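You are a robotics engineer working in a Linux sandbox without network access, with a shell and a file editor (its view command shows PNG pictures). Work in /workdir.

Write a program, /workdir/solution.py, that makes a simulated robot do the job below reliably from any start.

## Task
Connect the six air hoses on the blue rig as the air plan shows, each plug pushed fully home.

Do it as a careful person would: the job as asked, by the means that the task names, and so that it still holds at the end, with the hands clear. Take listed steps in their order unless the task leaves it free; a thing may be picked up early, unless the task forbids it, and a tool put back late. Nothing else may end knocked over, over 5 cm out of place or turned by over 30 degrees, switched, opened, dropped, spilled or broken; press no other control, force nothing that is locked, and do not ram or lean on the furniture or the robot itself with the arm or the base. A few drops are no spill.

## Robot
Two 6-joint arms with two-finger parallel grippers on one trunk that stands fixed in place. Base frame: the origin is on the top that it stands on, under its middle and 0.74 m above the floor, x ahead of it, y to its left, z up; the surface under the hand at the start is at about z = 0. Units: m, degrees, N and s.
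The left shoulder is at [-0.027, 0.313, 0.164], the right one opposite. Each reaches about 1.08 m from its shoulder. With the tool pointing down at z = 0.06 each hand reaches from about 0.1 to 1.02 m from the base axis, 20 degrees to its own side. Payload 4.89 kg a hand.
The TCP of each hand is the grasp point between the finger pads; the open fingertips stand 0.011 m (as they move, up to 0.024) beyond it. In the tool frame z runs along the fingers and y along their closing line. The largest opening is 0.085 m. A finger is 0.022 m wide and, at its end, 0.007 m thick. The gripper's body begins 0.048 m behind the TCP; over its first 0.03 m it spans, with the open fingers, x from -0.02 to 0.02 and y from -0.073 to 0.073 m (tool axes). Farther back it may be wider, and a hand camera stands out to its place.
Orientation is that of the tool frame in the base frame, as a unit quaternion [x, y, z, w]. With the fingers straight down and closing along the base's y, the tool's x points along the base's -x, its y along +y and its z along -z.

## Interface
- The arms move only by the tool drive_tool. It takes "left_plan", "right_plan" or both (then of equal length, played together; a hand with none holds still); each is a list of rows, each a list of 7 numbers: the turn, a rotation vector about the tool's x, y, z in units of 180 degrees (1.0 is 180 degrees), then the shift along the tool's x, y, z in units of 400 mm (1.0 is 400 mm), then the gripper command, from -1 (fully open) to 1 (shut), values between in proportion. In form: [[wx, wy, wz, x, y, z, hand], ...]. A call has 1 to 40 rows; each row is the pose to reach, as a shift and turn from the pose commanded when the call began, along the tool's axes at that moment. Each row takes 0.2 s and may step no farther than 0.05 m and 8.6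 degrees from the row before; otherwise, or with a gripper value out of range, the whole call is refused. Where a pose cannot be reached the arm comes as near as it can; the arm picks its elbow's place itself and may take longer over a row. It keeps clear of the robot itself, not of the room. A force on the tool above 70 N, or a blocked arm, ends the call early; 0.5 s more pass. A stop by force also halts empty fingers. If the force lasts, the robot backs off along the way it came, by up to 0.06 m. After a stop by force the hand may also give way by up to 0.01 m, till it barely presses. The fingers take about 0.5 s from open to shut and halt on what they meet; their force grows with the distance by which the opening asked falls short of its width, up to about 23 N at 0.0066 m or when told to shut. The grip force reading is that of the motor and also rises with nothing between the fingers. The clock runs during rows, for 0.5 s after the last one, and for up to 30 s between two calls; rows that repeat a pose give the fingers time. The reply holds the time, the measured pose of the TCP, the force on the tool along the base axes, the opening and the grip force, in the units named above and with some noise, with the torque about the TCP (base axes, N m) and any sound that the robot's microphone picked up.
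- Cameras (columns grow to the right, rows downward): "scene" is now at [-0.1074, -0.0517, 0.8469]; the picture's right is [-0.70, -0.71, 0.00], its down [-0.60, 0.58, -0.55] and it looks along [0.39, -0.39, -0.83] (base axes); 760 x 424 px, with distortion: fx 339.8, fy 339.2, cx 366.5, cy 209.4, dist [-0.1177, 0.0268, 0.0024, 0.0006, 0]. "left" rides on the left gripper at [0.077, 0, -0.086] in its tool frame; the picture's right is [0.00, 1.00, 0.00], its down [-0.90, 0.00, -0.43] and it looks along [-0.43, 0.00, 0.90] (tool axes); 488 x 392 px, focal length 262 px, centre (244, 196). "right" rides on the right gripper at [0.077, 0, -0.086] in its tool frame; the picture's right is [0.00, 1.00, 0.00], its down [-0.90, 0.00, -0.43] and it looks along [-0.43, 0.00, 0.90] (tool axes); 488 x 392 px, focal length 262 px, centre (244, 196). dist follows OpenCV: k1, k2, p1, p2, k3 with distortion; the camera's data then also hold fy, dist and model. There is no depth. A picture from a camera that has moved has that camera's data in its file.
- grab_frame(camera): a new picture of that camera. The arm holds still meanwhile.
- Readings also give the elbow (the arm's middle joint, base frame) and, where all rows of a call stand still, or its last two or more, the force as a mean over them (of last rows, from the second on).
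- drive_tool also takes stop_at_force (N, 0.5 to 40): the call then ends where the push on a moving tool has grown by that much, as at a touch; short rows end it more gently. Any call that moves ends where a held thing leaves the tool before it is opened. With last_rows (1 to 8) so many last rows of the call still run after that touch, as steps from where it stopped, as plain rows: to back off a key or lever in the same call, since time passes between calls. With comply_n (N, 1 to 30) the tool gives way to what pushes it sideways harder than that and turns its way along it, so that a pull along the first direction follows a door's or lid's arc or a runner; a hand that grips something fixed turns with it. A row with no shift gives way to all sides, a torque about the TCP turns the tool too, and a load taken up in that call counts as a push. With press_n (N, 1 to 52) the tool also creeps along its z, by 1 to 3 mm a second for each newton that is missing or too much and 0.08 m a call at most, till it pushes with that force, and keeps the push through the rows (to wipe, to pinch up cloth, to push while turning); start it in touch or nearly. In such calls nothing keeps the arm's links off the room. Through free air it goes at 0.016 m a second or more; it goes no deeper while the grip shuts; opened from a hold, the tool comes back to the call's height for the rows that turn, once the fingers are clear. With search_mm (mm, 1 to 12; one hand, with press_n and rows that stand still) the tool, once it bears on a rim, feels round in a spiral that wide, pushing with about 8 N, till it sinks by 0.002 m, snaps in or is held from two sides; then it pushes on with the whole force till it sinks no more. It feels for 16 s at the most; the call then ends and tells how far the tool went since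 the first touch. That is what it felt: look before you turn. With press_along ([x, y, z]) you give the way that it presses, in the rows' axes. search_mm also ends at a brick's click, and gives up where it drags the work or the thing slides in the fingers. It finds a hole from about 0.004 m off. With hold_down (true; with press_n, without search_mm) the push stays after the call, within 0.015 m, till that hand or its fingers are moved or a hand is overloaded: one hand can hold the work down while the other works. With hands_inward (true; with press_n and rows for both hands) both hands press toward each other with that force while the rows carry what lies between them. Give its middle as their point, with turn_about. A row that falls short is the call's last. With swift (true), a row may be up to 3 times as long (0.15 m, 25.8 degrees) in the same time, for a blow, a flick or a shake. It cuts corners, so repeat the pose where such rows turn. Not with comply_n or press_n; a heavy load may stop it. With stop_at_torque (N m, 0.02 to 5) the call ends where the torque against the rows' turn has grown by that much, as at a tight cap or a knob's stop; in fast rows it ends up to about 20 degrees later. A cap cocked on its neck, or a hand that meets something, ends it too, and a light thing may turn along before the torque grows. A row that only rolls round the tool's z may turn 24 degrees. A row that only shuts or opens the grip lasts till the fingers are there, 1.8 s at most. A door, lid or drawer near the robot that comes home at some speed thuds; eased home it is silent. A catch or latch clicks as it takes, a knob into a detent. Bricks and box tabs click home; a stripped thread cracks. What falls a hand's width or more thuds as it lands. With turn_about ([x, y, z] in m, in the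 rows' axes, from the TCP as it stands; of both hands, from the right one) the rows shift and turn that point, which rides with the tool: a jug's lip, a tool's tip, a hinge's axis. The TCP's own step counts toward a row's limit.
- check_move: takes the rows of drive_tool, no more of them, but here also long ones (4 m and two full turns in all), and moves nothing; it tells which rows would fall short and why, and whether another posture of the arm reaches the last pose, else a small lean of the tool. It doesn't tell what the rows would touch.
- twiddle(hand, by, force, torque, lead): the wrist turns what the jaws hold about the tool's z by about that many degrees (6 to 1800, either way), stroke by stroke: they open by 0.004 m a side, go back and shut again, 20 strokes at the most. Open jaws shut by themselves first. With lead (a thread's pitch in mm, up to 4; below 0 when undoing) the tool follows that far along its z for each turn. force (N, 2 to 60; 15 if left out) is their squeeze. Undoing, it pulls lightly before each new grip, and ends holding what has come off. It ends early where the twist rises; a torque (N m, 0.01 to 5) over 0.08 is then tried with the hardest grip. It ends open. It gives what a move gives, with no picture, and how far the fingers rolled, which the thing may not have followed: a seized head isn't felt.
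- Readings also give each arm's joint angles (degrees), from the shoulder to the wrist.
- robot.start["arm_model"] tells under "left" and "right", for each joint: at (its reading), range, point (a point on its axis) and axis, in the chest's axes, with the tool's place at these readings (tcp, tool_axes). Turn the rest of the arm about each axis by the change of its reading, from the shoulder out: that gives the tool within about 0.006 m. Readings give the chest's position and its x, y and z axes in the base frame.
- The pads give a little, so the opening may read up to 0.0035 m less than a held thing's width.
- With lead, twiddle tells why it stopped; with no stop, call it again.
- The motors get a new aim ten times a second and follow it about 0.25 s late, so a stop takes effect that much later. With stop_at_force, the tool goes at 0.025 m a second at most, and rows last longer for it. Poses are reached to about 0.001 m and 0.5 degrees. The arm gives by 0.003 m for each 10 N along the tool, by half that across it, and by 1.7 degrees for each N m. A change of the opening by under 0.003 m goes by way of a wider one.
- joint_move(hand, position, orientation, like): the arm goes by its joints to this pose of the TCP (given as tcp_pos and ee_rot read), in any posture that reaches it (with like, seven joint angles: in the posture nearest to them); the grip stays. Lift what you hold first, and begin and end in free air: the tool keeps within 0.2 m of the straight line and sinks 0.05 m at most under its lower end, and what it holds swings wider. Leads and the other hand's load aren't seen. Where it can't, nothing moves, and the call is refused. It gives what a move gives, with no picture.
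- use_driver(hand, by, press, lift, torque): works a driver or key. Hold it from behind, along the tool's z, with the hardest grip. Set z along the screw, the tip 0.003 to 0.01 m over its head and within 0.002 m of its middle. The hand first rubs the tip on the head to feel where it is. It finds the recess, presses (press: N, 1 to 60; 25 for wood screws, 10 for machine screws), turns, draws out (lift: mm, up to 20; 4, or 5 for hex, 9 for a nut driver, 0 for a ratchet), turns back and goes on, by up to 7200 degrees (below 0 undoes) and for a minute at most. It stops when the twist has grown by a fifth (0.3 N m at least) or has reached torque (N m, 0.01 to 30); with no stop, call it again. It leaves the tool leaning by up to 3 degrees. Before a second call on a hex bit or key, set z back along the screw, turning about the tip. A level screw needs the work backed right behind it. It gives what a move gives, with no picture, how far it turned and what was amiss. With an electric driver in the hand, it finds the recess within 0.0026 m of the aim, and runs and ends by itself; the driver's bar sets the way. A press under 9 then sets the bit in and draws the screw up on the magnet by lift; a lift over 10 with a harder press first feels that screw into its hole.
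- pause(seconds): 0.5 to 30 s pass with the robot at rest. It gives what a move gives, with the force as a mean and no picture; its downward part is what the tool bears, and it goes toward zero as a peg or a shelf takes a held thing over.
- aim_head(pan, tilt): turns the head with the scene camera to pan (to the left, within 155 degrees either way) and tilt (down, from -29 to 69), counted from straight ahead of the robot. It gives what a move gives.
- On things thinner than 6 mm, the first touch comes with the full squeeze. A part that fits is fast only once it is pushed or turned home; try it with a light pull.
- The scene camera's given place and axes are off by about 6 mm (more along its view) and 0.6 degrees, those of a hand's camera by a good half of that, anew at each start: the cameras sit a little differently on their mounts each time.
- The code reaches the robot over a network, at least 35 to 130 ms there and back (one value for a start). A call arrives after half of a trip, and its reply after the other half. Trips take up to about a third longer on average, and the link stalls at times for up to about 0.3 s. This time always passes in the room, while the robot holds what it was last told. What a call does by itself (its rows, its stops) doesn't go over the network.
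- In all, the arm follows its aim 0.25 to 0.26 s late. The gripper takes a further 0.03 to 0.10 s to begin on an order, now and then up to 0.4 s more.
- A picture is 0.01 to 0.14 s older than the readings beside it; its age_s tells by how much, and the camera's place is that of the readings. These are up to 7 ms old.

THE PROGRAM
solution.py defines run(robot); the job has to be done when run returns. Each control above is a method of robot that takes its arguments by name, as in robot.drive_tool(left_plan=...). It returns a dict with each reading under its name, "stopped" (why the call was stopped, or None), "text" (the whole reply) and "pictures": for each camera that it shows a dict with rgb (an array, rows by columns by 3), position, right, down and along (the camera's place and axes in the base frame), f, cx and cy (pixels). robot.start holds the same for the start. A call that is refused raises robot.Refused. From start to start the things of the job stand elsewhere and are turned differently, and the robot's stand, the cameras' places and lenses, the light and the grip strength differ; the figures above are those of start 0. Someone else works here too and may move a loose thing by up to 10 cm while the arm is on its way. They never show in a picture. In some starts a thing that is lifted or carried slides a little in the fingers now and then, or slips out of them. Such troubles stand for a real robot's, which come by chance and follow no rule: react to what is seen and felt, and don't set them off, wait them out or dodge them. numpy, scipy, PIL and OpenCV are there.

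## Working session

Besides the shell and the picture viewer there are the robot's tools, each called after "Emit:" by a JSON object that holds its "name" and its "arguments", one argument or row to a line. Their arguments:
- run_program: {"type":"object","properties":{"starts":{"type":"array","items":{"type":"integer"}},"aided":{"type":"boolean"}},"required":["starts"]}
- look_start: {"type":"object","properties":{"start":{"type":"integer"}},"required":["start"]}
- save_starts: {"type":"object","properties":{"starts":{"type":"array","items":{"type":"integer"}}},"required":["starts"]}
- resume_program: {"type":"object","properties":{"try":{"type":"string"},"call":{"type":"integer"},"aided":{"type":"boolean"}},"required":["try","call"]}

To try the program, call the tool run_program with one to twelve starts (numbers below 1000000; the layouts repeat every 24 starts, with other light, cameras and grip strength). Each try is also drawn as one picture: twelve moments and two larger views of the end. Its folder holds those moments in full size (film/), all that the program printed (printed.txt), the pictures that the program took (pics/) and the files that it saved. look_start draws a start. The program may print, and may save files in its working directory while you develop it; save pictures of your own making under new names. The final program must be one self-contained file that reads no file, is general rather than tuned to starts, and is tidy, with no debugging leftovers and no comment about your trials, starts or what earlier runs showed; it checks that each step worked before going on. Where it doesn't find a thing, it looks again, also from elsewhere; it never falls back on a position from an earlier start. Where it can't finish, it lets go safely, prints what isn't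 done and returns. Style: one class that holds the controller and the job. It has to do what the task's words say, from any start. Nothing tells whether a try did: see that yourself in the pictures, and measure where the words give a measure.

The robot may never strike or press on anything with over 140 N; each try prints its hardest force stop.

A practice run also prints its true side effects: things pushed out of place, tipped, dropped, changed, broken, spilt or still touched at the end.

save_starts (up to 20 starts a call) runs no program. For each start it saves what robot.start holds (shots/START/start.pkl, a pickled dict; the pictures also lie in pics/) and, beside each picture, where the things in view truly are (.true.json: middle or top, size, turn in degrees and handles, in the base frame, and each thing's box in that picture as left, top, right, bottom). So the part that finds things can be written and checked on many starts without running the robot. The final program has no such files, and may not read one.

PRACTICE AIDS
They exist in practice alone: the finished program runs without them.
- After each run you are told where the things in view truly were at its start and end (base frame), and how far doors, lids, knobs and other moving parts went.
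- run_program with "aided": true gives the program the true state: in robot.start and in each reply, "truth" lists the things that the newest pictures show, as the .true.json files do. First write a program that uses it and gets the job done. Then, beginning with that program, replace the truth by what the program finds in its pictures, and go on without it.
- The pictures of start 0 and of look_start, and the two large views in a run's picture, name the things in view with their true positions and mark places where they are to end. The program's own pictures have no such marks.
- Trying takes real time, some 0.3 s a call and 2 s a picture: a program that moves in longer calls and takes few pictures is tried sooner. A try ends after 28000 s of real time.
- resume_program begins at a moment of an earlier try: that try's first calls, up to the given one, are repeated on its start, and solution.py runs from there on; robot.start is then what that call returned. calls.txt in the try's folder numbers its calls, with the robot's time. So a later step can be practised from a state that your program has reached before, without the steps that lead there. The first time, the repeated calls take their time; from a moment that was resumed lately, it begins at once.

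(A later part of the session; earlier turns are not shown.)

```bash
cd /workdir && wc -l src/*.py && cat src/a_head.py src/b_motion.py
```

```text
   385 src/a_head.py
   501 src/b_motion.py
   212 src/c_plugs.py
   387 src/d_plan.py
   656 src/e_job.py
  2141 total
"""Connects six air hoses on the blue rig as the air plan shows."""
import re
from functools import lru_cache
from itertools import permutations, product
from types import SimpleNamespace

import cv2
import numpy as np
from scipy.interpolate import make_interp_spline
from scipy.ndimage import maximum_filter1d, minimum_filter1d
from scipy.optimize import least_squares
from scipy.spatial.transform import Rotation

HANDS = ("left", "right")
OTHER = {"left": "right", "right": "left"}
UP = np.array([0.0, 0.0, 1.0])
LEVEL = np.array([1.0, 1.0, 0.0])

# The right arm; the left one is its mirror image.
MIRROR = np.array([1.0, -1.0, 1.0])
SHOULDER = np.array([0.06, -0.42, 0.164])
JOINT_LOW = np.radians([-165, -90, 16, -60, 18, -168])
JOINT_HIGH = np.radians([165, 107, 160, 267, 162, 168])
JOINT_WEIGHT = np.array([1.6, 1.6, 1.2, 0.8, 0.6, 0.4])
FULL_GAP = 0.085
CAMERA_AT = np.array([0.077, 0.0, -0.086])
CAMERA_TILT = np.radians(25.5)

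# The air plan: the valve and the port of each hose, in the order that leaves the hand the most room.
PLAN = {"orange": ("5", "BLOW"), "yellow": ("4", "GATE SHUT"), "red": ("6", "GATE OPEN"),
        "green": ("3", "KNOCK"), "blue": ("1", "LIFT DOWN"), "black": ("2", "LIFT UP")}

# The rig, from the middle of its plate: ports, and blocks as x, x, y, y, top.
PORTS = {
    "1": (0.069, 0.110, 0.070), "2": (0.069, 0.066, 0.070), "3": (0.069, 0.022, 0.070),
    "4": (0.069, -0.022, 0.070), "5": (0.069, -0.066, 0.070), "6": (0.069, -0.110, 0.070),
    "KNOCK": (-0.012, 0.070, 0.054), "BLOW": (-0.012, -0.064, 0.054),
    "LIFT UP": (-0.089, 0.099, 0.044), "LIFT DOWN": (-0.089, 0.045, 0.044),
    "GATE OPEN": (-0.089, -0.037, 0.044), "GATE SHUT": (-0.089, -0.091, 0.044),
}
PLATE = (-0.130, 0.130, -0.140, 0.140, 0.006)
SOLENOIDS = (0.087, 0.108, -0.126, 0.126, 0.056)
BLOCKS = [
    (0.036, 0.087, -0.128, 0.128, 0.070),
    (-0.043, 0.003, 0.044, 0.093, 0.054), (-0.043, 0.003, -0.089, -0.040, 0.054),
    (-0.119, -0.074, 0.021, 0.121, 0.044), (-0.119, -0.074, -0.115, -0.015, 0.044),
]
RIG_BOXES = [PLATE, SOLENOIDS] + BLOCKS
# The plan's card, from the middle of its front edge: it leans back, and has coloured bars at these places up its face.
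CARD_SIDE, CARD_TOP = 0.21, 0.266
CARD_SLOPE = np.array([0.5, 0, 0.75 ** 0.5])
CARD_SHEAR = np.array([[1, 0, 0], [0, 1, 0], [-CARD_SLOPE[0] / CARD_SLOPE[2], 0, 1]])
CARD_BARS = {"red": 0.031, "orange": 0.068, "yellow": 0.105, "green": 0.142}
BAR_ENDS = (-0.025, 0.125)

# Hue in degrees and saturation, against the white of the rig's blocks.
TINTS = {"blue": (221, 0.60), "green": (135, 0.52), "yellow": (46, 0.72), "orange": (23.5, 0.76), "red": (0.5, 0.68),
         "brass": (40.5, 0.68)}
# What must not show beside a plug. Shadows are black too, but less so than a black plug.
BESIDE = {colour: "blackest" if colour == "black" else colour for colour in PLAN}
# A plug's parts from its shoulder toward its tip: start, end, radius.
STEM, SLEEVE, CONE, STUB = (0, 0.030, 0.00375), (-0.024, 0, 0.007), (-0.032, -0.024, 0.0047), (-0.045, -0.032, 0.003)
HOSE_LENGTH = 0.31
# How deep a plug's tip sinks at these distances from the middle of a port.
MOUTH = (0.0009, 0.0016, 0.0022, 0.0032), (0.007, 0.002, 0.001, 0)
# What the fingers may grip, and how: the tool's lean from square to it in degrees, and 1 with the camera toward the tip.
WIDTHS = {"sleeve": 0.014, "stem": 0.0075, "hose": 0.006}
GRIPS = {"sleeve": [(10, -1), (20, -1), (30, -1), (40, -1), (0, 1), (25, 1), (40, 1), (48, 1), (55, 1), (62, 1)],
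         "stem": [(-25, 1), (0, 1), (20, 1), (-25, -1), (0, -1), (20, -1)],
         "hose": [(0, 1), (25, 1), (25, -1), (48, 1)]}
GRASP_GAP = 0.026
LEAD_IN = 0.075
RELEASE = 0.025
# Heights of a plug over its port on its way in, and the sides from which the hand may come.
DESCENT = np.array([0.10, 0.07, 0.04, 0.001])
AZIMUTHS = np.arange(0, 360, 10)
# What it costs to pass a hose from hand to hand once more.
PASSING = 0.9

# The robot's mast and head as spheres: x, y, z, radius.
MAST = np.vstack([[(0, 0, 0.0, 0.06), (0, 0, 0.05, 0.055), (-0.02, 0, 0.105, 0.04), (0.03, 0, 0.107, 0.036),
                   (0.068, 0, 0.107, 0.036)], np.linspace((0.005, 0, 0.1, 0.031), (-0.16, 0, 0.92, 0.031), 24),
                  (-0.13, 0, 0.85, 0.17)])


def unit(v):
    v = np.asarray(v, float)
    return v / np.maximum(np.linalg.norm(v, axis=-1, keepdims=True), 1e-12)


def cross(a, b):
    a, b = np.asarray(a), np.asarray(b)
    return a[..., [1, 2, 0]] * b[..., [2, 0, 1]] - a[..., [2, 0, 1]] * b[..., [1, 2, 0]]


def heading(degrees):
    """Level unit vectors at these azimuths."""
    a = np.radians(degrees)
    return np.stack([np.cos(a), np.sin(a), np.zeros_like(a)], -1)


def frame(z, x):
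    """Rotation matrices with this z axis and an x axis as near to the given one as can be."""
    z, x = np.broadcast_arrays(unit(z), np.asarray(x, float))
    x = unit(x - z * (x * z).sum(-1, keepdims=True))
    return np.stack([x, cross(z, x), z], -1)


def distances(points, others):
    """The distance of each point from each of a list of others."""
    flat = np.reshape(points, (-1, others.shape[1]))
    left = np.column_stack([-2 * others, np.ones(len(others)), np.einsum("ij,ij->i", others, others)])
    right = np.column_stack([flat, np.einsum("ij,ij->i", flat, flat), np.ones(len(flat))])
    squared = left.astype(np.float32) @ right.astype(np.float32).T
    return np.sqrt(np.abs(squared, out=squared), out=squared).T.reshape(np.shape(points)[:-1] + (len(others),))


def off_spheres(points, spheres):
    """The distance of each point from the nearest of these spheres, given as rows of x, y, z, radius."""
    gaps = distances(points, spheres[:, :3])
    gaps -= spheres[:, 3].astype(np.float32)
    return gaps.min(-1, initial=1.0)


def box_distance(points, box):
    """Signed distance from a box that stands on the ground, given as x, x, y, y, top."""
    x, y, z = points[..., 0], points[..., 1], points[..., 2]
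    dx, dy, dz = np.maximum(box[0] - x, x - box[1]), np.maximum(box[2] - y, y - box[3]), z - box[4]
    outside = np.sqrt(np.maximum(dx, 0) ** 2 + np.maximum(dy, 0) ** 2 + np.maximum(dz, 0) ** 2)
    return outside + np.minimum(np.maximum(np.maximum(dx, dy), dz), 0)


def box_range(eye, sight, boxes):
    """How far these lines of sight go before they meet one of the boxes; 2 m at most."""
    nearest = np.full(sight.shape[:-1], 2.0)
    for x0, x1, y0, y1, top in boxes:
        low, high = [(np.array(corner) - eye) / (sight + 1e-9) for corner in ((x0, y0, -0.01), (x1, y1, top))]
        enter, leave = np.minimum(low, high).max(-1), np.maximum(low, high).min(-1)
        nearest = np.where((0 < enter) & (enter < leave), np.minimum(nearest, enter), nearest)
    return nearest


def link_axes(q):
    """The right arm's directions: up, shoulder axis, upper arm, forearm, wrist link, tool z, x and y."""
    pan, lift, elbow, bend, swing, roll = [q[..., i, None] for i in range(6)]
    out = heading(np.degrees(pan[..., 0]))
    normal = cross(UP, out)
    upper = out * np.sin(lift) + UP * np.cos(lift)
    fore = out * np.sin(lift + elbow) + UP * np.cos(lift + elbow)
    wrist = out * np.cos(lift + elbow - bend) - UP * np.sin(lift + elbow - bend)
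    z = normal * np.cos(swing) + cross(normal, wrist) * np.sin(swing)
    x = -wrist * np.cos(roll) - cross(z, wrist) * np.sin(roll)
    return np.stack([0 * out + UP, normal, upper, fore, wrist, z, x, cross(z, x)], -2)


def forward(hand, q):
    axes = link_axes(np.asarray(q, float))
    mirror = MIRROR if hand == "left" else 1.0
    p = SHOULDER + np.array([0, 0.134, 0.425, 0.392, 0.1, 0.242, 0, 0]) @ axes
    return p * mirror, frame(axes[..., 5, :] * mirror, axes[..., 6, :] * mirror)


def inverse(hand, p, rot):
    """Joint angles for tool poses, in the elbow-up posture; not a number where out of reach."""
    mirror = MIRROR if hand == "left" else 1.0
    x, z = rot[..., 0] * mirror, rot[..., 2] * mirror
    w = p * mirror - 0.242 * z - SHOULDER
    with np.errstate(invalid="ignore", divide="ignore"):
        pan = np.arctan2(w[..., 1], w[..., 0]) - np.arcsin(0.134 / np.hypot(w[..., 0], w[..., 1]))
        out = heading(np.degrees(pan))
        normal = cross(UP, out)
        wrist = unit(cross(z, normal))
        v = w - 0.1 * wrist
        reach, rise = (v * out).sum(-1), v[..., 2]
        elbow = np.arccos((reach ** 2 + rise ** 2 - 0.425 ** 2 - 0.392 ** 2) / (2 * 0.425 * 0.392))
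        lift = np.arctan2(reach, rise) - np.arctan2(0.392 * np.sin(elbow), 0.425 + 0.392 * np.cos(elbow))
        bend = (lift + elbow - np.arctan2(-wrist[..., 2], (wrist * out).sum(-1)) + 1.33) % (2 * np.pi) - 1.33
        roll = np.arctan2(-(x * cross(z, wrist)).sum(-1), -(x * wrist).sum(-1))
        swing = np.arccos((z * normal).sum(-1))
        return np.stack([wrap(pan), lift, elbow, bend, swing, roll], -1)


def posture_margin(q):
    """How far the arm is from folding too tightly, and its wrist from passing over the shoulder."""
    _, lift, elbow, bend, swing, roll = np.degrees(q).T
    most = 137 + 7 * ramp(bend, 20, 80) + 12 * (((roll + 27) % 180 - 90) / 45) ** 2
    reach = np.sin(np.radians([lift, lift + elbow, lift + elbow - bend + 90])).T @ (0.425, 0.392, 0.1)
    return np.min([0.002 * np.maximum(143 - elbow, 135 - swing), 0.002 * (most - swing), 0.5 * (reach - 0.06)], 0)


def finger_reach(gap):
    """How far the fingertips stand beyond the TCP at this opening."""
    return np.sqrt(0.0575 ** 2 - (0.037 - (0.0854 - gap) / 2) ** 2) - 0.033


@lru_cache(maxsize=None)
def arm_model(gap):
    """The arm as spheres: part (base, upper arm, forearm, wrist, hand, finger), weights of link_axes, radius."""
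    def chain(part, start, end, radius, count):
        return [[part, *c, *[0] * (8 - len(c)), radius] for c in np.linspace(start, end, count)]

    wrist = [0, 0.134, 0.425, 0.392, 0.1]
    tip, half = finger_reach(gap), gap / 2
    hand = [(4, 0, 0, -0.115, 0.040), (4, 0, 0, -0.092, 0.038), (4, 0.083, 0, -0.099, 0.022),
            (4, 0.055, 0, -0.117, 0.014)]
    for s in (-1, 1):
        hand += [(4, 0, s * 0.047, -0.072, 0.020), (4, 0, s * (0.034 + 0.5 * half), tip - 0.068, 0.015),
                 (4, 0, s * (0.006 + 0.6 * half), tip - 0.062, 0.018), (4, 0, s * (0.017 + half), tip - 0.047, 0.015)]
        for x in (-0.007, 0.007):
            hand += [(5, x, s * (0.008 + half), tip - 0.028, 0.008), (5, x, s * (0.005 + half), tip - 0.015, 0.005),
                     (5, x, s * (0.004 + half), tip - 0.004, 0.004)]
    table = np.array(
        chain(0, [-0.13], [0.02], 0.062, 4)
        + chain(1, [0, 0.05], [0, 0.155], 0.062, 3) + chain(1, [0, 0.138, 0.05], [0, 0.138, 0.375], 0.052, 7)
        + chain(2, [0, 0.02, 0.425], [0, 0.155, 0.425], 0.062, 3)
        + chain(2, [0, 0.007, 0.425, 0.06], [0, 0.007, 0.425, 0.35], 0.042, 7)
        + chain(3, [0, -0.013, 0.425, 0.392], [0, 0.095, 0.425, 0.392], 0.043, 3)
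        + chain(3, wrist[:4] + [-0.015], wrist[:4] + [0.06], 0.043, 3)
        + chain(3, wrist + [-0.02], wrist + [0.10], 0.042, 4)
        + [[part, *wrist, 0.242 + z, x, y, radius] for part, x, y, z, radius in hand])
    return table[:, 0], table[:, 1:9], table[:, 9]


def arm_spheres(hand, q, gap):
    part, weights, radius = arm_model(gap)
    return part, (SHOULDER + weights @ link_axes(q)) * (MIRROR if hand == "left" else 1.0), radius


def arms_apart(hand, q, gap, other, other_gap):
    """How much farther than need be the two arms are from each other, for rows of joint angles of both."""
    spheres = []
    for part, centres, radius in (arm_spheres(hand, q, gap), arm_spheres(OTHER[hand], other, other_gap)):
        spheres.append((centres.astype(np.float32), np.float32(radius + np.interp(part, (3, 4, 5), (0.025, 0.008, 0.002)))))
    (a, a_radius), (b, b_radius) = spheres
    squared = (a * a).sum(-1)[..., None] + (b * b).sum(-1)[..., None, :] - 2 * a @ np.swapaxes(b, -1, -2)
    return ((np.sqrt(np.abs(squared)) - b_radius).min(-1) - a_radius).min(-1)


def project(view, points):
    c = (np.asarray(points, float) - view.pos) @ view.rot.T
    depth = np.maximum(c[..., 2], 1e-3)
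    x, y = c[..., 0] / depth, c[..., 1] / depth
    if view.dist.any():
        k1, k2, p1, p2, k3 = view.dist
        r2 = np.minimum(x * x + y * y, 2.5)
        k = 1 + r2 * (k1 + r2 * (k2 + r2 * k3))
        x, y = x * k + 2 * p1 * x * y + p2 * (r2 + 2 * x * x), y * k + p1 * (r2 + 2 * y * y) + 2 * p2 * x * y
    return np.stack([view.lens[0, 0] * x + view.lens[0, 2], view.lens[1, 1] * y + view.lens[1, 2]], -1)


def rays(view, pixels):
    flat = cv2.undistortPoints(np.asarray(pixels, float).reshape(-1, 1, 2), view.lens, view.dist)[:, 0]
    return unit(np.column_stack([flat, np.ones(len(flat))]) @ view.rot).reshape(np.shape(pixels)[:-1] + (3,))


def coarse_pixels(view):
    height, width = view.rgb.shape[:2]
    return np.stack(np.meshgrid(np.arange(1.5, width, 4), np.arange(1.5, height, 4)), -1)


def sample(image, pixels):
    """The image's values at these pixel positions; zero outside it."""
    flat = np.clip(pixels, -9, 9999).astype(np.float32).reshape(-1, 2)
    grid = np.concatenate([flat, np.zeros((-len(flat) % 1024, 2), np.float32)]).reshape(-1, 1024, 2)
    out = cv2.remap(image, grid, None, cv2.INTER_LINEAR).reshape((-1,) + image.shape[2:])
    return out[:len(flat)].reshape(pixels.shape[:-1] + image.shape[2:])


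def visible(view, points, colour="black"):
    """From 0 to 1, whether a picture shows these points. Black things don't show in front of the robot either."""
    pixels, distance = project(view, points), np.linalg.norm(points - view.pos, axis=-1)
    free = sample(view.clear, pixels) if colour == "black" else ramp(sample(view.to_robot, pixels) - distance, 0, 0.01)
    return free * ramp(distance - sample(view.range, pixels), 0.015, 0.005)


def ramp(value, low, high):
    return np.clip((value - low) / (high - low), 0, 1)


def plug_frame(azimuth, pitch=0.0, roll=0.0):
    """Axes of a plug, with z toward its tip, from angles in degrees; it points down at pitch 0."""
    level, pitch = heading(azimuth), np.radians(pitch)[..., None]
    axes = frame(level * np.sin(pitch) - UP * np.cos(pitch), level * np.cos(pitch) + UP * np.sin(pitch))
    return axes @ frame(UP, heading(roll))


def grip_pose(part, lean, face, depth):
    """The tool's place and axes in the plug's frame, with the fingers ending this far beyond its axis."""
    s, c = np.sin(np.radians(lean)), np.cos(np.radians(lean))
    z = np.array([-c, 0, s])
    place = {"sleeve": -0.0062 - 0.011 * c, "stem": 0.018 + 0.012 * max(s, 0), "hose": -0.036 - 0.011 * c}[part]
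    fingertip = np.array([0.011 * abs(s) - depth, 0, place])
    return fingertip - finger_reach(WIDTHS[part]) * z, frame(z, face * np.array([s, 0, c]))


def usual_hold(hand, colour, part, way):
    """A hold on this part of a plug, for planning ahead."""
    at, axes = grip_pose(part, *way, 0.007)
< truncated lines 306-644 >
        self.shift(hand, 0.02 * unit(force))
        side = cross(force, torque + 0.09 * cross(z, force)) / (force @ force) - 0.03 * unit(force)
        return unit(side - z * (side @ z))

    def withdraw(self, hand):
        """Takes a hand out from among the hoses; where one holds it, the hand steps aside and tries again.

        Returns whether the hand came free.
        """
        t, tried = np.linspace(0, 1, 13)[:, None], []
        for _ in range(4 if hand in self.held else 10):
            caught = self.give_way(hand) if self.state["stopped"] else np.zeros(3)
            p, rot = self.aim[hand]
            asides = np.vstack([np.zeros(3), heading(np.arange(0, 360, 45)) @ rot.T]).repeat(3, 0)
            outs = np.tile(unit([-rot[:, 2], UP - rot[:, 2], UP]), (9, 1))
            ways = np.array([0.05 * aside * ramp(t, 0, 0.33) + 0.13 * out * ramp(t, 0.33 * aside.any(), 1)
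                             for aside, out in zip(asides, outs)])
            q, lengths = self.open_lengths(hand, p + ways)
            own = self.held[hand].plug.colour if hand in self.held else None
            brushing = self.brushing(hand, np.nan_to_num(q)[..., None, :], self.arches(own)) + np.zeros(q.shape[:2])
            cost = np.where(np.arange(13) < lengths[:, None], brushing, 3).mean(-1) + 0.15 * asides.any(-1) + asides @ caught
            cost += 0.05 * outs @ rot[:, 2] + sum(ramp(np.abs(ways - way).max((1, 2)), 0.07, 0) for way in tried)
            k = cost.argmin()
            tried.append(ways[k])
            if self.drive({hand: (p + ways[k, :lengths[k]], np.tile(rot, (lengths[k], 1, 1)))}, stop_at_force=8):
                return True
        return False

    def line(self, hand, p=None, rot=None, gap=None, step=0.03, hold=1, **options):
        """A straight move, or with no pose a change of the opening alone."""
        p0, r0 = self.aim[hand]
        p, rot = p0 if p is None else p, r0 if rot is None else rot
        if gap is not None:
            self.gap[hand] = gap
        turn = Rotation.from_matrix(r0.T @ rot).as_rotvec()
        count = max(1, int(np.ceil(max(np.linalg.norm(p - p0) / step, np.linalg.norm(turn) / np.radians(6)))))
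        t = np.minimum(np.arange(1, count + hold + 1) / count, 1)[:, None]
        return self.drive({hand: (p0 + t * (p - p0), r0 @ Rotation.from_rotvec(t * turn).as_matrix())}, **options)

    def choose_parking(self):
        """For each arm, a raised posture out of the other one's way."""
        q = np.radians([[pan, lift, elbow, lift + elbow + tilt, swing, 0] for pan in range(-120, 31, 10)
                        for lift, elbow in ((-10, 60), (0, 40), (-20, 60)) for tilt in (0, 45) for swing in (90, 130)])
        for hand in HANDS:
            lane = np.linspace(self.body(OTHER[hand])[0, :3], self.rig, 8) * LEVEL + UP * 0.45
            part, centres, radius = arm_spheres(hand, q, FULL_GAP)
            away = (distances(centres, lane).min(-1) - radius)[:, part > 2].min(-1)
            merit = np.minimum(away, 0.42) + 5 * np.minimum(self.clearance(hand, q, other=self.parking.get(OTHER[hand])), 0.025)
            self.parking[hand] = q[np.argmax(merit - 0.01 * np.abs(q - np.radians([0, -10, 60, 50, 90, 0])).sum(-1))]

    def park(self, hand):
        try:
            if np.abs(self.parking[hand] - self.joints(hand)).max() > 0.05:
                self.go(hand, self.parking[hand])
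        except Failed as trouble:
            print("%s; it stays where it is" % trouble)

    # ------------------------------------------------------------------ looking

    def view_of(self, camera, picture):
        u, _, vt = np.linalg.svd(np.array([picture["right"], picture["down"], picture["along"]], float))
        lens = np.array([[picture["f"], 0, picture["cx"] - 0.5], [0, picture.get("fy", picture["f"]), picture["cy"] - 0.5],
                         [0, 0, 1]])
        view = SimpleNamespace(camera=camera, rgb=picture["rgb"], given=(np.array(picture["position"], float), u @ vt),
                               lens=lens, dist=np.array(picture.get("dist", np.zeros(5)), float), maps={})
        self.place(view, self.mount[camera])
        spheres = np.vstack([self.body(hand) for hand in HANDS] + [MAST])
        offset, radius = spheres[:, :3] - view.pos, spheres[:, 3] * 1.15 + 0.001
        distance = np.linalg.norm(offset, axis=1)
        outside = distance > radius + (0.1 if camera == "scene" else 0.012)
        height, width = view.rgb.shape[:2]
        sight = rays(view, coarse_pixels(view))
        hits = sight @ offset[outside].T > np.sqrt(distance[outside] ** 2 - radius[outside] ** 2)
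        view.clear = cv2.resize(1 - hits.any(-1).astype(np.float32), (width, height))
        nearest = np.where(hits, (distance - 0.5 * radius)[outside], 2).min(-1, initial=2).astype(np.float32)
        view.to_robot = cv2.resize(nearest, (width, height), interpolation=cv2.INTER_NEAREST)
        if self.card:
            self.note_range(view)
        return view

    def note_range(self, view):
        """Records for each pixel how far away the rig or the card is."""
        ranges = self.sight_range(view.pos, rays(view, coarse_pixels(view)))
        view.range = cv2.resize(ranges.astype(np.float32), view.clear.shape[::-1])

    @staticmethod
    def place(view, mount):
        pos, rot = view.given
        view.pos, view.rot = pos + mount[:3] @ rot, Rotation.from_rotvec(mount[3:]).as_matrix() @ rot

    def look(self, camera):
        return self.view_of(camera, self.robot.grab_frame(camera=camera)["pictures"][camera])

    def look_at(self, hand, targets, ranges, elevations, cost=None, room=0.03):
        """Takes a picture of some points from a free vantage: near, unhidden and low in cost(way back, camera axes)."""
        targets = np.atleast_2d(targets)
        azimuth, elevation, roll, distance = np.reshape(
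            np.meshgrid(np.arange(0, 360, 20), np.radians(elevations), np.arange(0, 360, 45), ranges), (4, -1))
        back = heading(azimuth) * np.cos(elevation)[:, None] + UP * np.sin(elevation)[:, None]
        eye = targets.mean(0) + back * distance[:, None]
        axes = frame(-back, heading(azimuth + 90)) @ frame(UP, heading(roll))
        rot = axes @ Rotation.from_rotvec([0, CAMERA_TILT - (0.17 if self.gap[hand] < 0.05 else 0.04), 0]).as_matrix()
        q = inverse(hand, eye - rot @ CAMERA_AT, rot)
        total = 0.2 * np.abs((q - self.joints(hand)) * JOINT_WEIGHT).max(-1) + 4 * (distance - ranges[0])
        total = total + (cost(back, axes) if cost else 0)
        total[~np.all((q >= JOINT_LOW) & (q <= JOINT_HIGH), -1)] = np.inf
        order = np.argsort(total)[:np.isfinite(total).sum()]
        fixed = np.vstack([self.body(OTHER[hand]), MAST, self.seated_plugs(hand)])
        for k in range(0, len(order), 400):
            free = order[k:k + 400][self.clearance(hand, q[order[k:k + 400]], room=room) > 0.004]
            if len(free) == 0:
                continue
            part, own, radius = arm_spheres(hand, q[free], self.opening(hand))
            centres = np.concatenate([own, np.tile(fixed[:, :3], (len(free), 1, 1))], 1) - eye[free, None]
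            radius, length = np.append(radius, fixed[:, 3]), np.linalg.norm(centres, axis=-1)[:, None]
            sight = targets - eye[free, None]
            along = unit(sight) @ centres.transpose(0, 2, 1)
            hidden = ((along > 0.03) & (length ** 2 - along ** 2 < (1.2 * radius) ** 2)).any(-1)
            local = sight @ axes[free]
            hidden |= (np.abs(local[..., :2]) > local[..., 2:] * (0.55, 0.8)).any(-1)
            hidden |= self.sight_range(eye[free, None], unit(sight)) < np.linalg.norm(sight, axis=-1) - 0.005
            goals, total = q[free], total[free] + 6 * hidden.mean(-1)
            for _ in range(3):
                try:
                    self.go(hand, goals[total.argmin()], room)
                    return self.look(hand)
                except Failed:
                    total += 5 * ramp(np.abs((goals - goals[total.argmin()]) * JOINT_WEIGHT).max(-1), 1.5, 0)
            break
        return None

    # ------------------------------------------------------------------ the rig

    def find_rig(self):
        """Finds the blue plate with its white blocks; the head looks round if the first pictures don't show it."""
        x, y = np.mgrid[-0.2:0.95:0.005, -1.1:1.1:0.005]
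        grid = np.stack([*np.mgrid[-32:33, -34:35] * 0.005, np.full((65, 69), -1.0)], -1)
        plate = (box_distance(grid, PLATE) < -0.002) & np.all([box_distance(grid, b) > 0.004 for b in RIG_BOXES[1:]], 0)
        layers = [(PLATE[4], plate - 0.7 * (box_distance(grid, PLATE) > 0.003))]
        layers += [(block[4], -1.0 * (box_distance(grid, block) < -0.003)) for block in BLOCKS]
        views = [self.view_of(camera, picture) for camera, picture in self.state["pictures"].items()]
        score = np.zeros(x.shape)
        for pan in (0, -50, 50, None):
            for view in views:
                rgb = cv2.GaussianBlur(view.rgb.astype(np.float32), (0, 0), 0.7) + 6
                blue = ramp(np.log(rgb[..., 2] / rgb[..., 0]), 0.2, 0.5) * view.clear
                for z, kernel in layers:
                    seen = sample(blue, project(view, np.stack([x, y, 0 * x + z], -1)))
                    score += cv2.filter2D(seen, -1, kernel / plate.sum(), borderType=cv2.BORDER_CONSTANT)
            if score.max() > 0.22:
                self.rig = np.array([x.flat[score.argmax()], y.flat[score.argmax()], 0.0])
                self.card = card_at(self.rig + (0.135, 0, 0), 0.0, 0.12)
                return
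            if pan is not None:
                self.state = self.robot.aim_head(pan=pan, tilt=55)
                views = [self.look("scene")]
        raise Failed("the rig was not found")

    def port_scores(self, view, reach):
        """For each port, how well a blue ring fits at each half millimetre round its expected place."""
        rgb = view.rgb.astype(np.float32) + 8
        blue = np.log(rgb[..., 2] / rgb[..., 0])
        radius = np.hypot(*np.mgrid[-24:25, -24:25]) * 0.0005
        ring = ((radius > 0.0046) & (radius < 0.0078)) - 0.4 * ((radius >= 0.0078) & (radius < 0.0098))
        ring = cv2.GaussianBlur(ring.astype(np.float32), (0, 0), 1.2)
        n = 24 + round(reach / 0.0005)
        grid = np.stack([*np.mgrid[-n:n + 1, -n:n + 1] * 0.0005, np.zeros((2 * n + 1, 2 * n + 1))], -1)
        return {name: cv2.matchTemplate(sample(blue, project(view, self.port(name, view.camera) + grid)), ring,
                                        cv2.TM_CCOEFF_NORMED) for name in PORTS}

    def spot_ports(self, view, reach):
        """The pixel positions of the ports that a picture shows clearly."""
        found = {}
        for name, score in self.port_scores(view, reach).items():
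            i, j = np.unravel_index(score.argmax(), score.shape)
            if score[i, j] > 0.8 and 0 < min(i, j) and max(i, j) < len(score) - 1:
                shift = [k - len(score) // 2 + 0.5 * (a - c) / (a - 2 * b + c)
                         for k, (a, b, c) in ((i, score[i - 1:i + 2, j]), (j, score[i, j - 1:j + 2]))]
                found[name] = project(view, self.port(name, view.camera) + np.append(shift, 0) * 0.0005)
        return found

    def calibrate(self, hand):
        """Measures the rig's pose and the seat of this hand's camera from pictures of the ports."""
        views = []

        def novelty(back, axes):
            likeness = [(axes[..., 0] @ -v.rot[1]) * 0.5 + 2 * back @ -v.rot[2] for v in views]
            return np.max(likeness, 0) if views else -2 * back[:, 2]

        def errors(x):
            self.rig_fit[hand] = x[:6]
            out = [x[2:3] / 0.01, x[3:5] / 0.01, x[6:9] / 0.03, x[9:] / 0.05]
            for view, found in zip(views, spots):
                self.place(view, x[6:])
                out += [project(view, self.port(name, hand)) - pixel for name, pixel in found.items()]
            return np.concatenate(out)

        x = np.r_[self.rig, np.zeros(9)]
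        for _ in range(7):
            view = self.look_at(hand, [self.port(name) for name in PORTS], (0.3, 0.37), (50, 65, 85), novelty, 0.06)
            if view is None:
                break
            if not views:
                total = sum(cv2.dilate(s, np.ones((5, 5))) for s in self.port_scores(view, 0.035).values())
                x[:2] += (np.array(np.unravel_index(total.argmax(), total.shape)) - len(total) // 2) * 0.0005
                self.rig_fit[hand] = x[:6]
            views.append(view)
            spots = [self.spot_ports(v, 0.012) for v in views]
            x = least_squares(errors, x, loss="soft_l1", f_scale=0.3, x_scale="jac").x
            spread = np.median(np.abs(errors(x)))
            self.rig, self.mount[hand] = np.append(x[:2], 0), x[6:]
            if sum(len(found) >= 6 for found in spots) >= 4 and spread < 0.4:
                self.balance(hand, views)
                return views
        self.rig_fit.pop(hand, None)
        self.mount[hand] = np.zeros(6)
        return []

    def balance(self, camera, views):
        """Takes the camera's white from the tops of the blocks."""
        spots = np.array([self.port(name, camera) + (0.003, side, 0) for name in PORTS for side in (-0.014, 0.014)])
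        seen = np.vstack([sample(view.rgb * (view.clear[..., None] > 0.9), project(view, spots)) for view in views])
        seen = seen[(seen.max(1) < 245) & (seen.min(1) > 30)].astype(np.float32)
        if len(seen):
            self.white[camera] = np.median(seen / seen[:, 1:2], 0)

    def find_card(self, views):
        """Measures where the plan's card stands, by its coloured bars."""
        low, high = BAR_ENDS
        spots = np.array([(0, y, 0) + rise * CARD_SLOPE for rise in (-0.003, 0.003)
                          for y in (low + 0.003, low + 0.02, high - 0.02, high - 0.003, low - 0.003, high + 0.003)])
        signs = np.tile([1, 1, 1, 1, -1, -1], 2) / 8
        best = np.r_[self.rig[:2] + (0.14, 0), 0]
        for reach, counts in (((0.036, 0.14, 8), (19, 36, 9)), ((0.005, 0.01, 2.4), (11, 11, 13))):
            poses = best + np.array(list(product(*[np.linspace(-r, r, count) for r, count in zip(reach, counts)])))
            scores, axes = 0, frame(UP, heading(poses[:, 2]))
            for colour, rise in CARD_BARS.items():
                points = poses[:, None] * LEVEL + (spots + rise * CARD_SLOPE) @ axes.transpose(0, 2, 1)
                total, weights = 0, 0.5
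                for view in views:
                    pixels = project(view, points)
                    seen = sample(view.clear, pixels)
                    total, weights = total + seen * sample(self.tint(view, colour), pixels), weights + seen
                scores = scores + (total / weights) @ signs / len(CARD_BARS)
            best = poses[scores.argmax()]
        if scores.max() > 0.35:
            self.card = card_at(best * LEVEL, best[2], 0.004)
            for view in views:
                self.note_range(view)
```

```bash
cd /workdir && sed -n 300,385p src/a_head.py
```

```text
def twin_port(port):
    """The port that the air plan joins to this one."""
    return next(pair[pair[0] == port] for pair in PLAN.values() if port in pair)


def card_at(place, yaw, doubt):
    """The plan's card, with the room that it may take up as a box that leans like it."""
    axes = frame(UP, heading(yaw))
    return SimpleNamespace(place=place, axes=axes, doubt=doubt, to_box=axes @ CARD_SHEAR,
                           box=(-0.004 - 0.1 * doubt, 1.0, -CARD_SIDE - doubt, CARD_SIDE + doubt, CARD_TOP + 0.004))


def plug_at(colour, shoulder, along, score=1.0, doubt=0.02, tail=HOSE_LENGTH, inward=(0, 0, 0)):
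    """A plug, how far off its place may be, the length of hose behind it, and the side to which that hose tends to bend."""
    return SimpleNamespace(colour=colour, shoulder=shoulder, along=along, middle=shoulder - 0.012 * along, score=score,
                           doubt=doubt, tail=tail, inward=np.array(inward, float))


def side_toward(along, way, sure):
    """The side of a plug that faces this way; shorter than 1 if the way leads less far aside than is sure."""
    side = way - along * (way @ along)
    return side / max(np.linalg.norm(side), sure)


def hindrance(points, weight, berth=0.007):
    """Points of a hose, how much it matters to push them, and how far a hand should keep from them."""
    return SimpleNamespace(points=points, weight=weight, berth=berth)


def hanging_from(hold, shoulder, axes):
    """The shoulder and direction of the far plug where it hangs from a held one; the hose keeps some of its bend."""
    along, inward = axes[..., 2], axes @ hold.inward
    curl = inward * LEVEL / (1 - 0.75 * inward[..., 2:])
    return (shoulder - along * (0.08, 0.08, 0.122) + 0.053 * curl - 0.7 * hold.plug.tail * UP,
            unit(0.5 * unit(along * LEVEL + 0.6 * curl) - UP))


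def laid_flat(shoulder, along, tolerance):
    """A plug's pose, set flat on the table if it nearly is."""
    if abs(shoulder[2] + along[2] * SLEEVE[0] / 2 - SLEEVE[2]) > tolerance or abs(along[2]) > 0.055:
        return shoulder, along
    return np.r_[shoulder[:2], SLEEVE[2]], unit(along * LEVEL)


def hose_curve(start, start_along, end, end_along):
    """The curve of a hose between two plugs, given by their shoulders and directions."""
    start, start_along, end, end_along = [v[..., None, :] for v in (start, start_along, end, end_along)]
    t, pull = np.linspace(0, 1, 31)[:, None], 0.15
    chord = (1 - t) ** 2 * (1 + 2 * t) * (start + CONE[0] * start_along) + t ** 2 * (3 - 2 * t) * (end + CONE[0] * end_along)
    bulge = -3 * t * (1 - t) * ((1 - t) * start_along + t * end_along)
    for _ in range(6):
        used = np.linalg.norm(np.diff(chord + pull * bulge, axis=-2), axis=-1, keepdims=True).sum(-2, keepdims=True)
        pull = np.clip(pull + 0.7 * (HOSE_LENGTH - used), 0.02, 0.25)
    return chord + pull * bulge


def hose_strain(first, second):
    """For two plugs given as shoulder and axes: the length of hose that they need, and its twist in radians."""
    chord = second[0] - first[0] + CONE[0] * (second[1][..., 2] - first[1][..., 2])
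    length, way, marks = np.linalg.norm(chord, axis=-1), unit(chord), []
    for tangent, mark in ((-first[1][..., 2], first[1][..., 0]), (second[1][..., 2], second[1][..., 0])):
        cosine = np.clip((tangent * way).sum(-1), -0.9999, 1)
        length = length + 0.04 * (np.arccos(cosine) - np.sqrt(1 - cosine ** 2)) + 0.25 * ramp(cosine, -0.7, -1)
        marks.append(mark - ((mark * way).sum(-1) / (1 + cosine))[..., None] * (tangent + way))
    return length, np.arctan2((cross(*marks) * way).sum(-1), (marks[0] * marks[1]).sum(-1))


def wrap(angle):
    return (angle + np.pi) % (2 * np.pi) - np.pi


def remembered(method):
    """Keeps what a planning method returns for the same ports and holds, till the plans are cleared."""
    def recall(self, *args):
        key = method, *[(arg.hand, arg.plug.colour, arg.plug.tail, arg.at.tobytes(), arg.axes.tobytes())
                        if isinstance(arg, SimpleNamespace) else arg for arg in args]
        if key not in self.plans:
            self.plans[key] = method(self, *args)
        return self.plans[key]
    return recall


class Failed(Exception):
    """A step did not work."""
```

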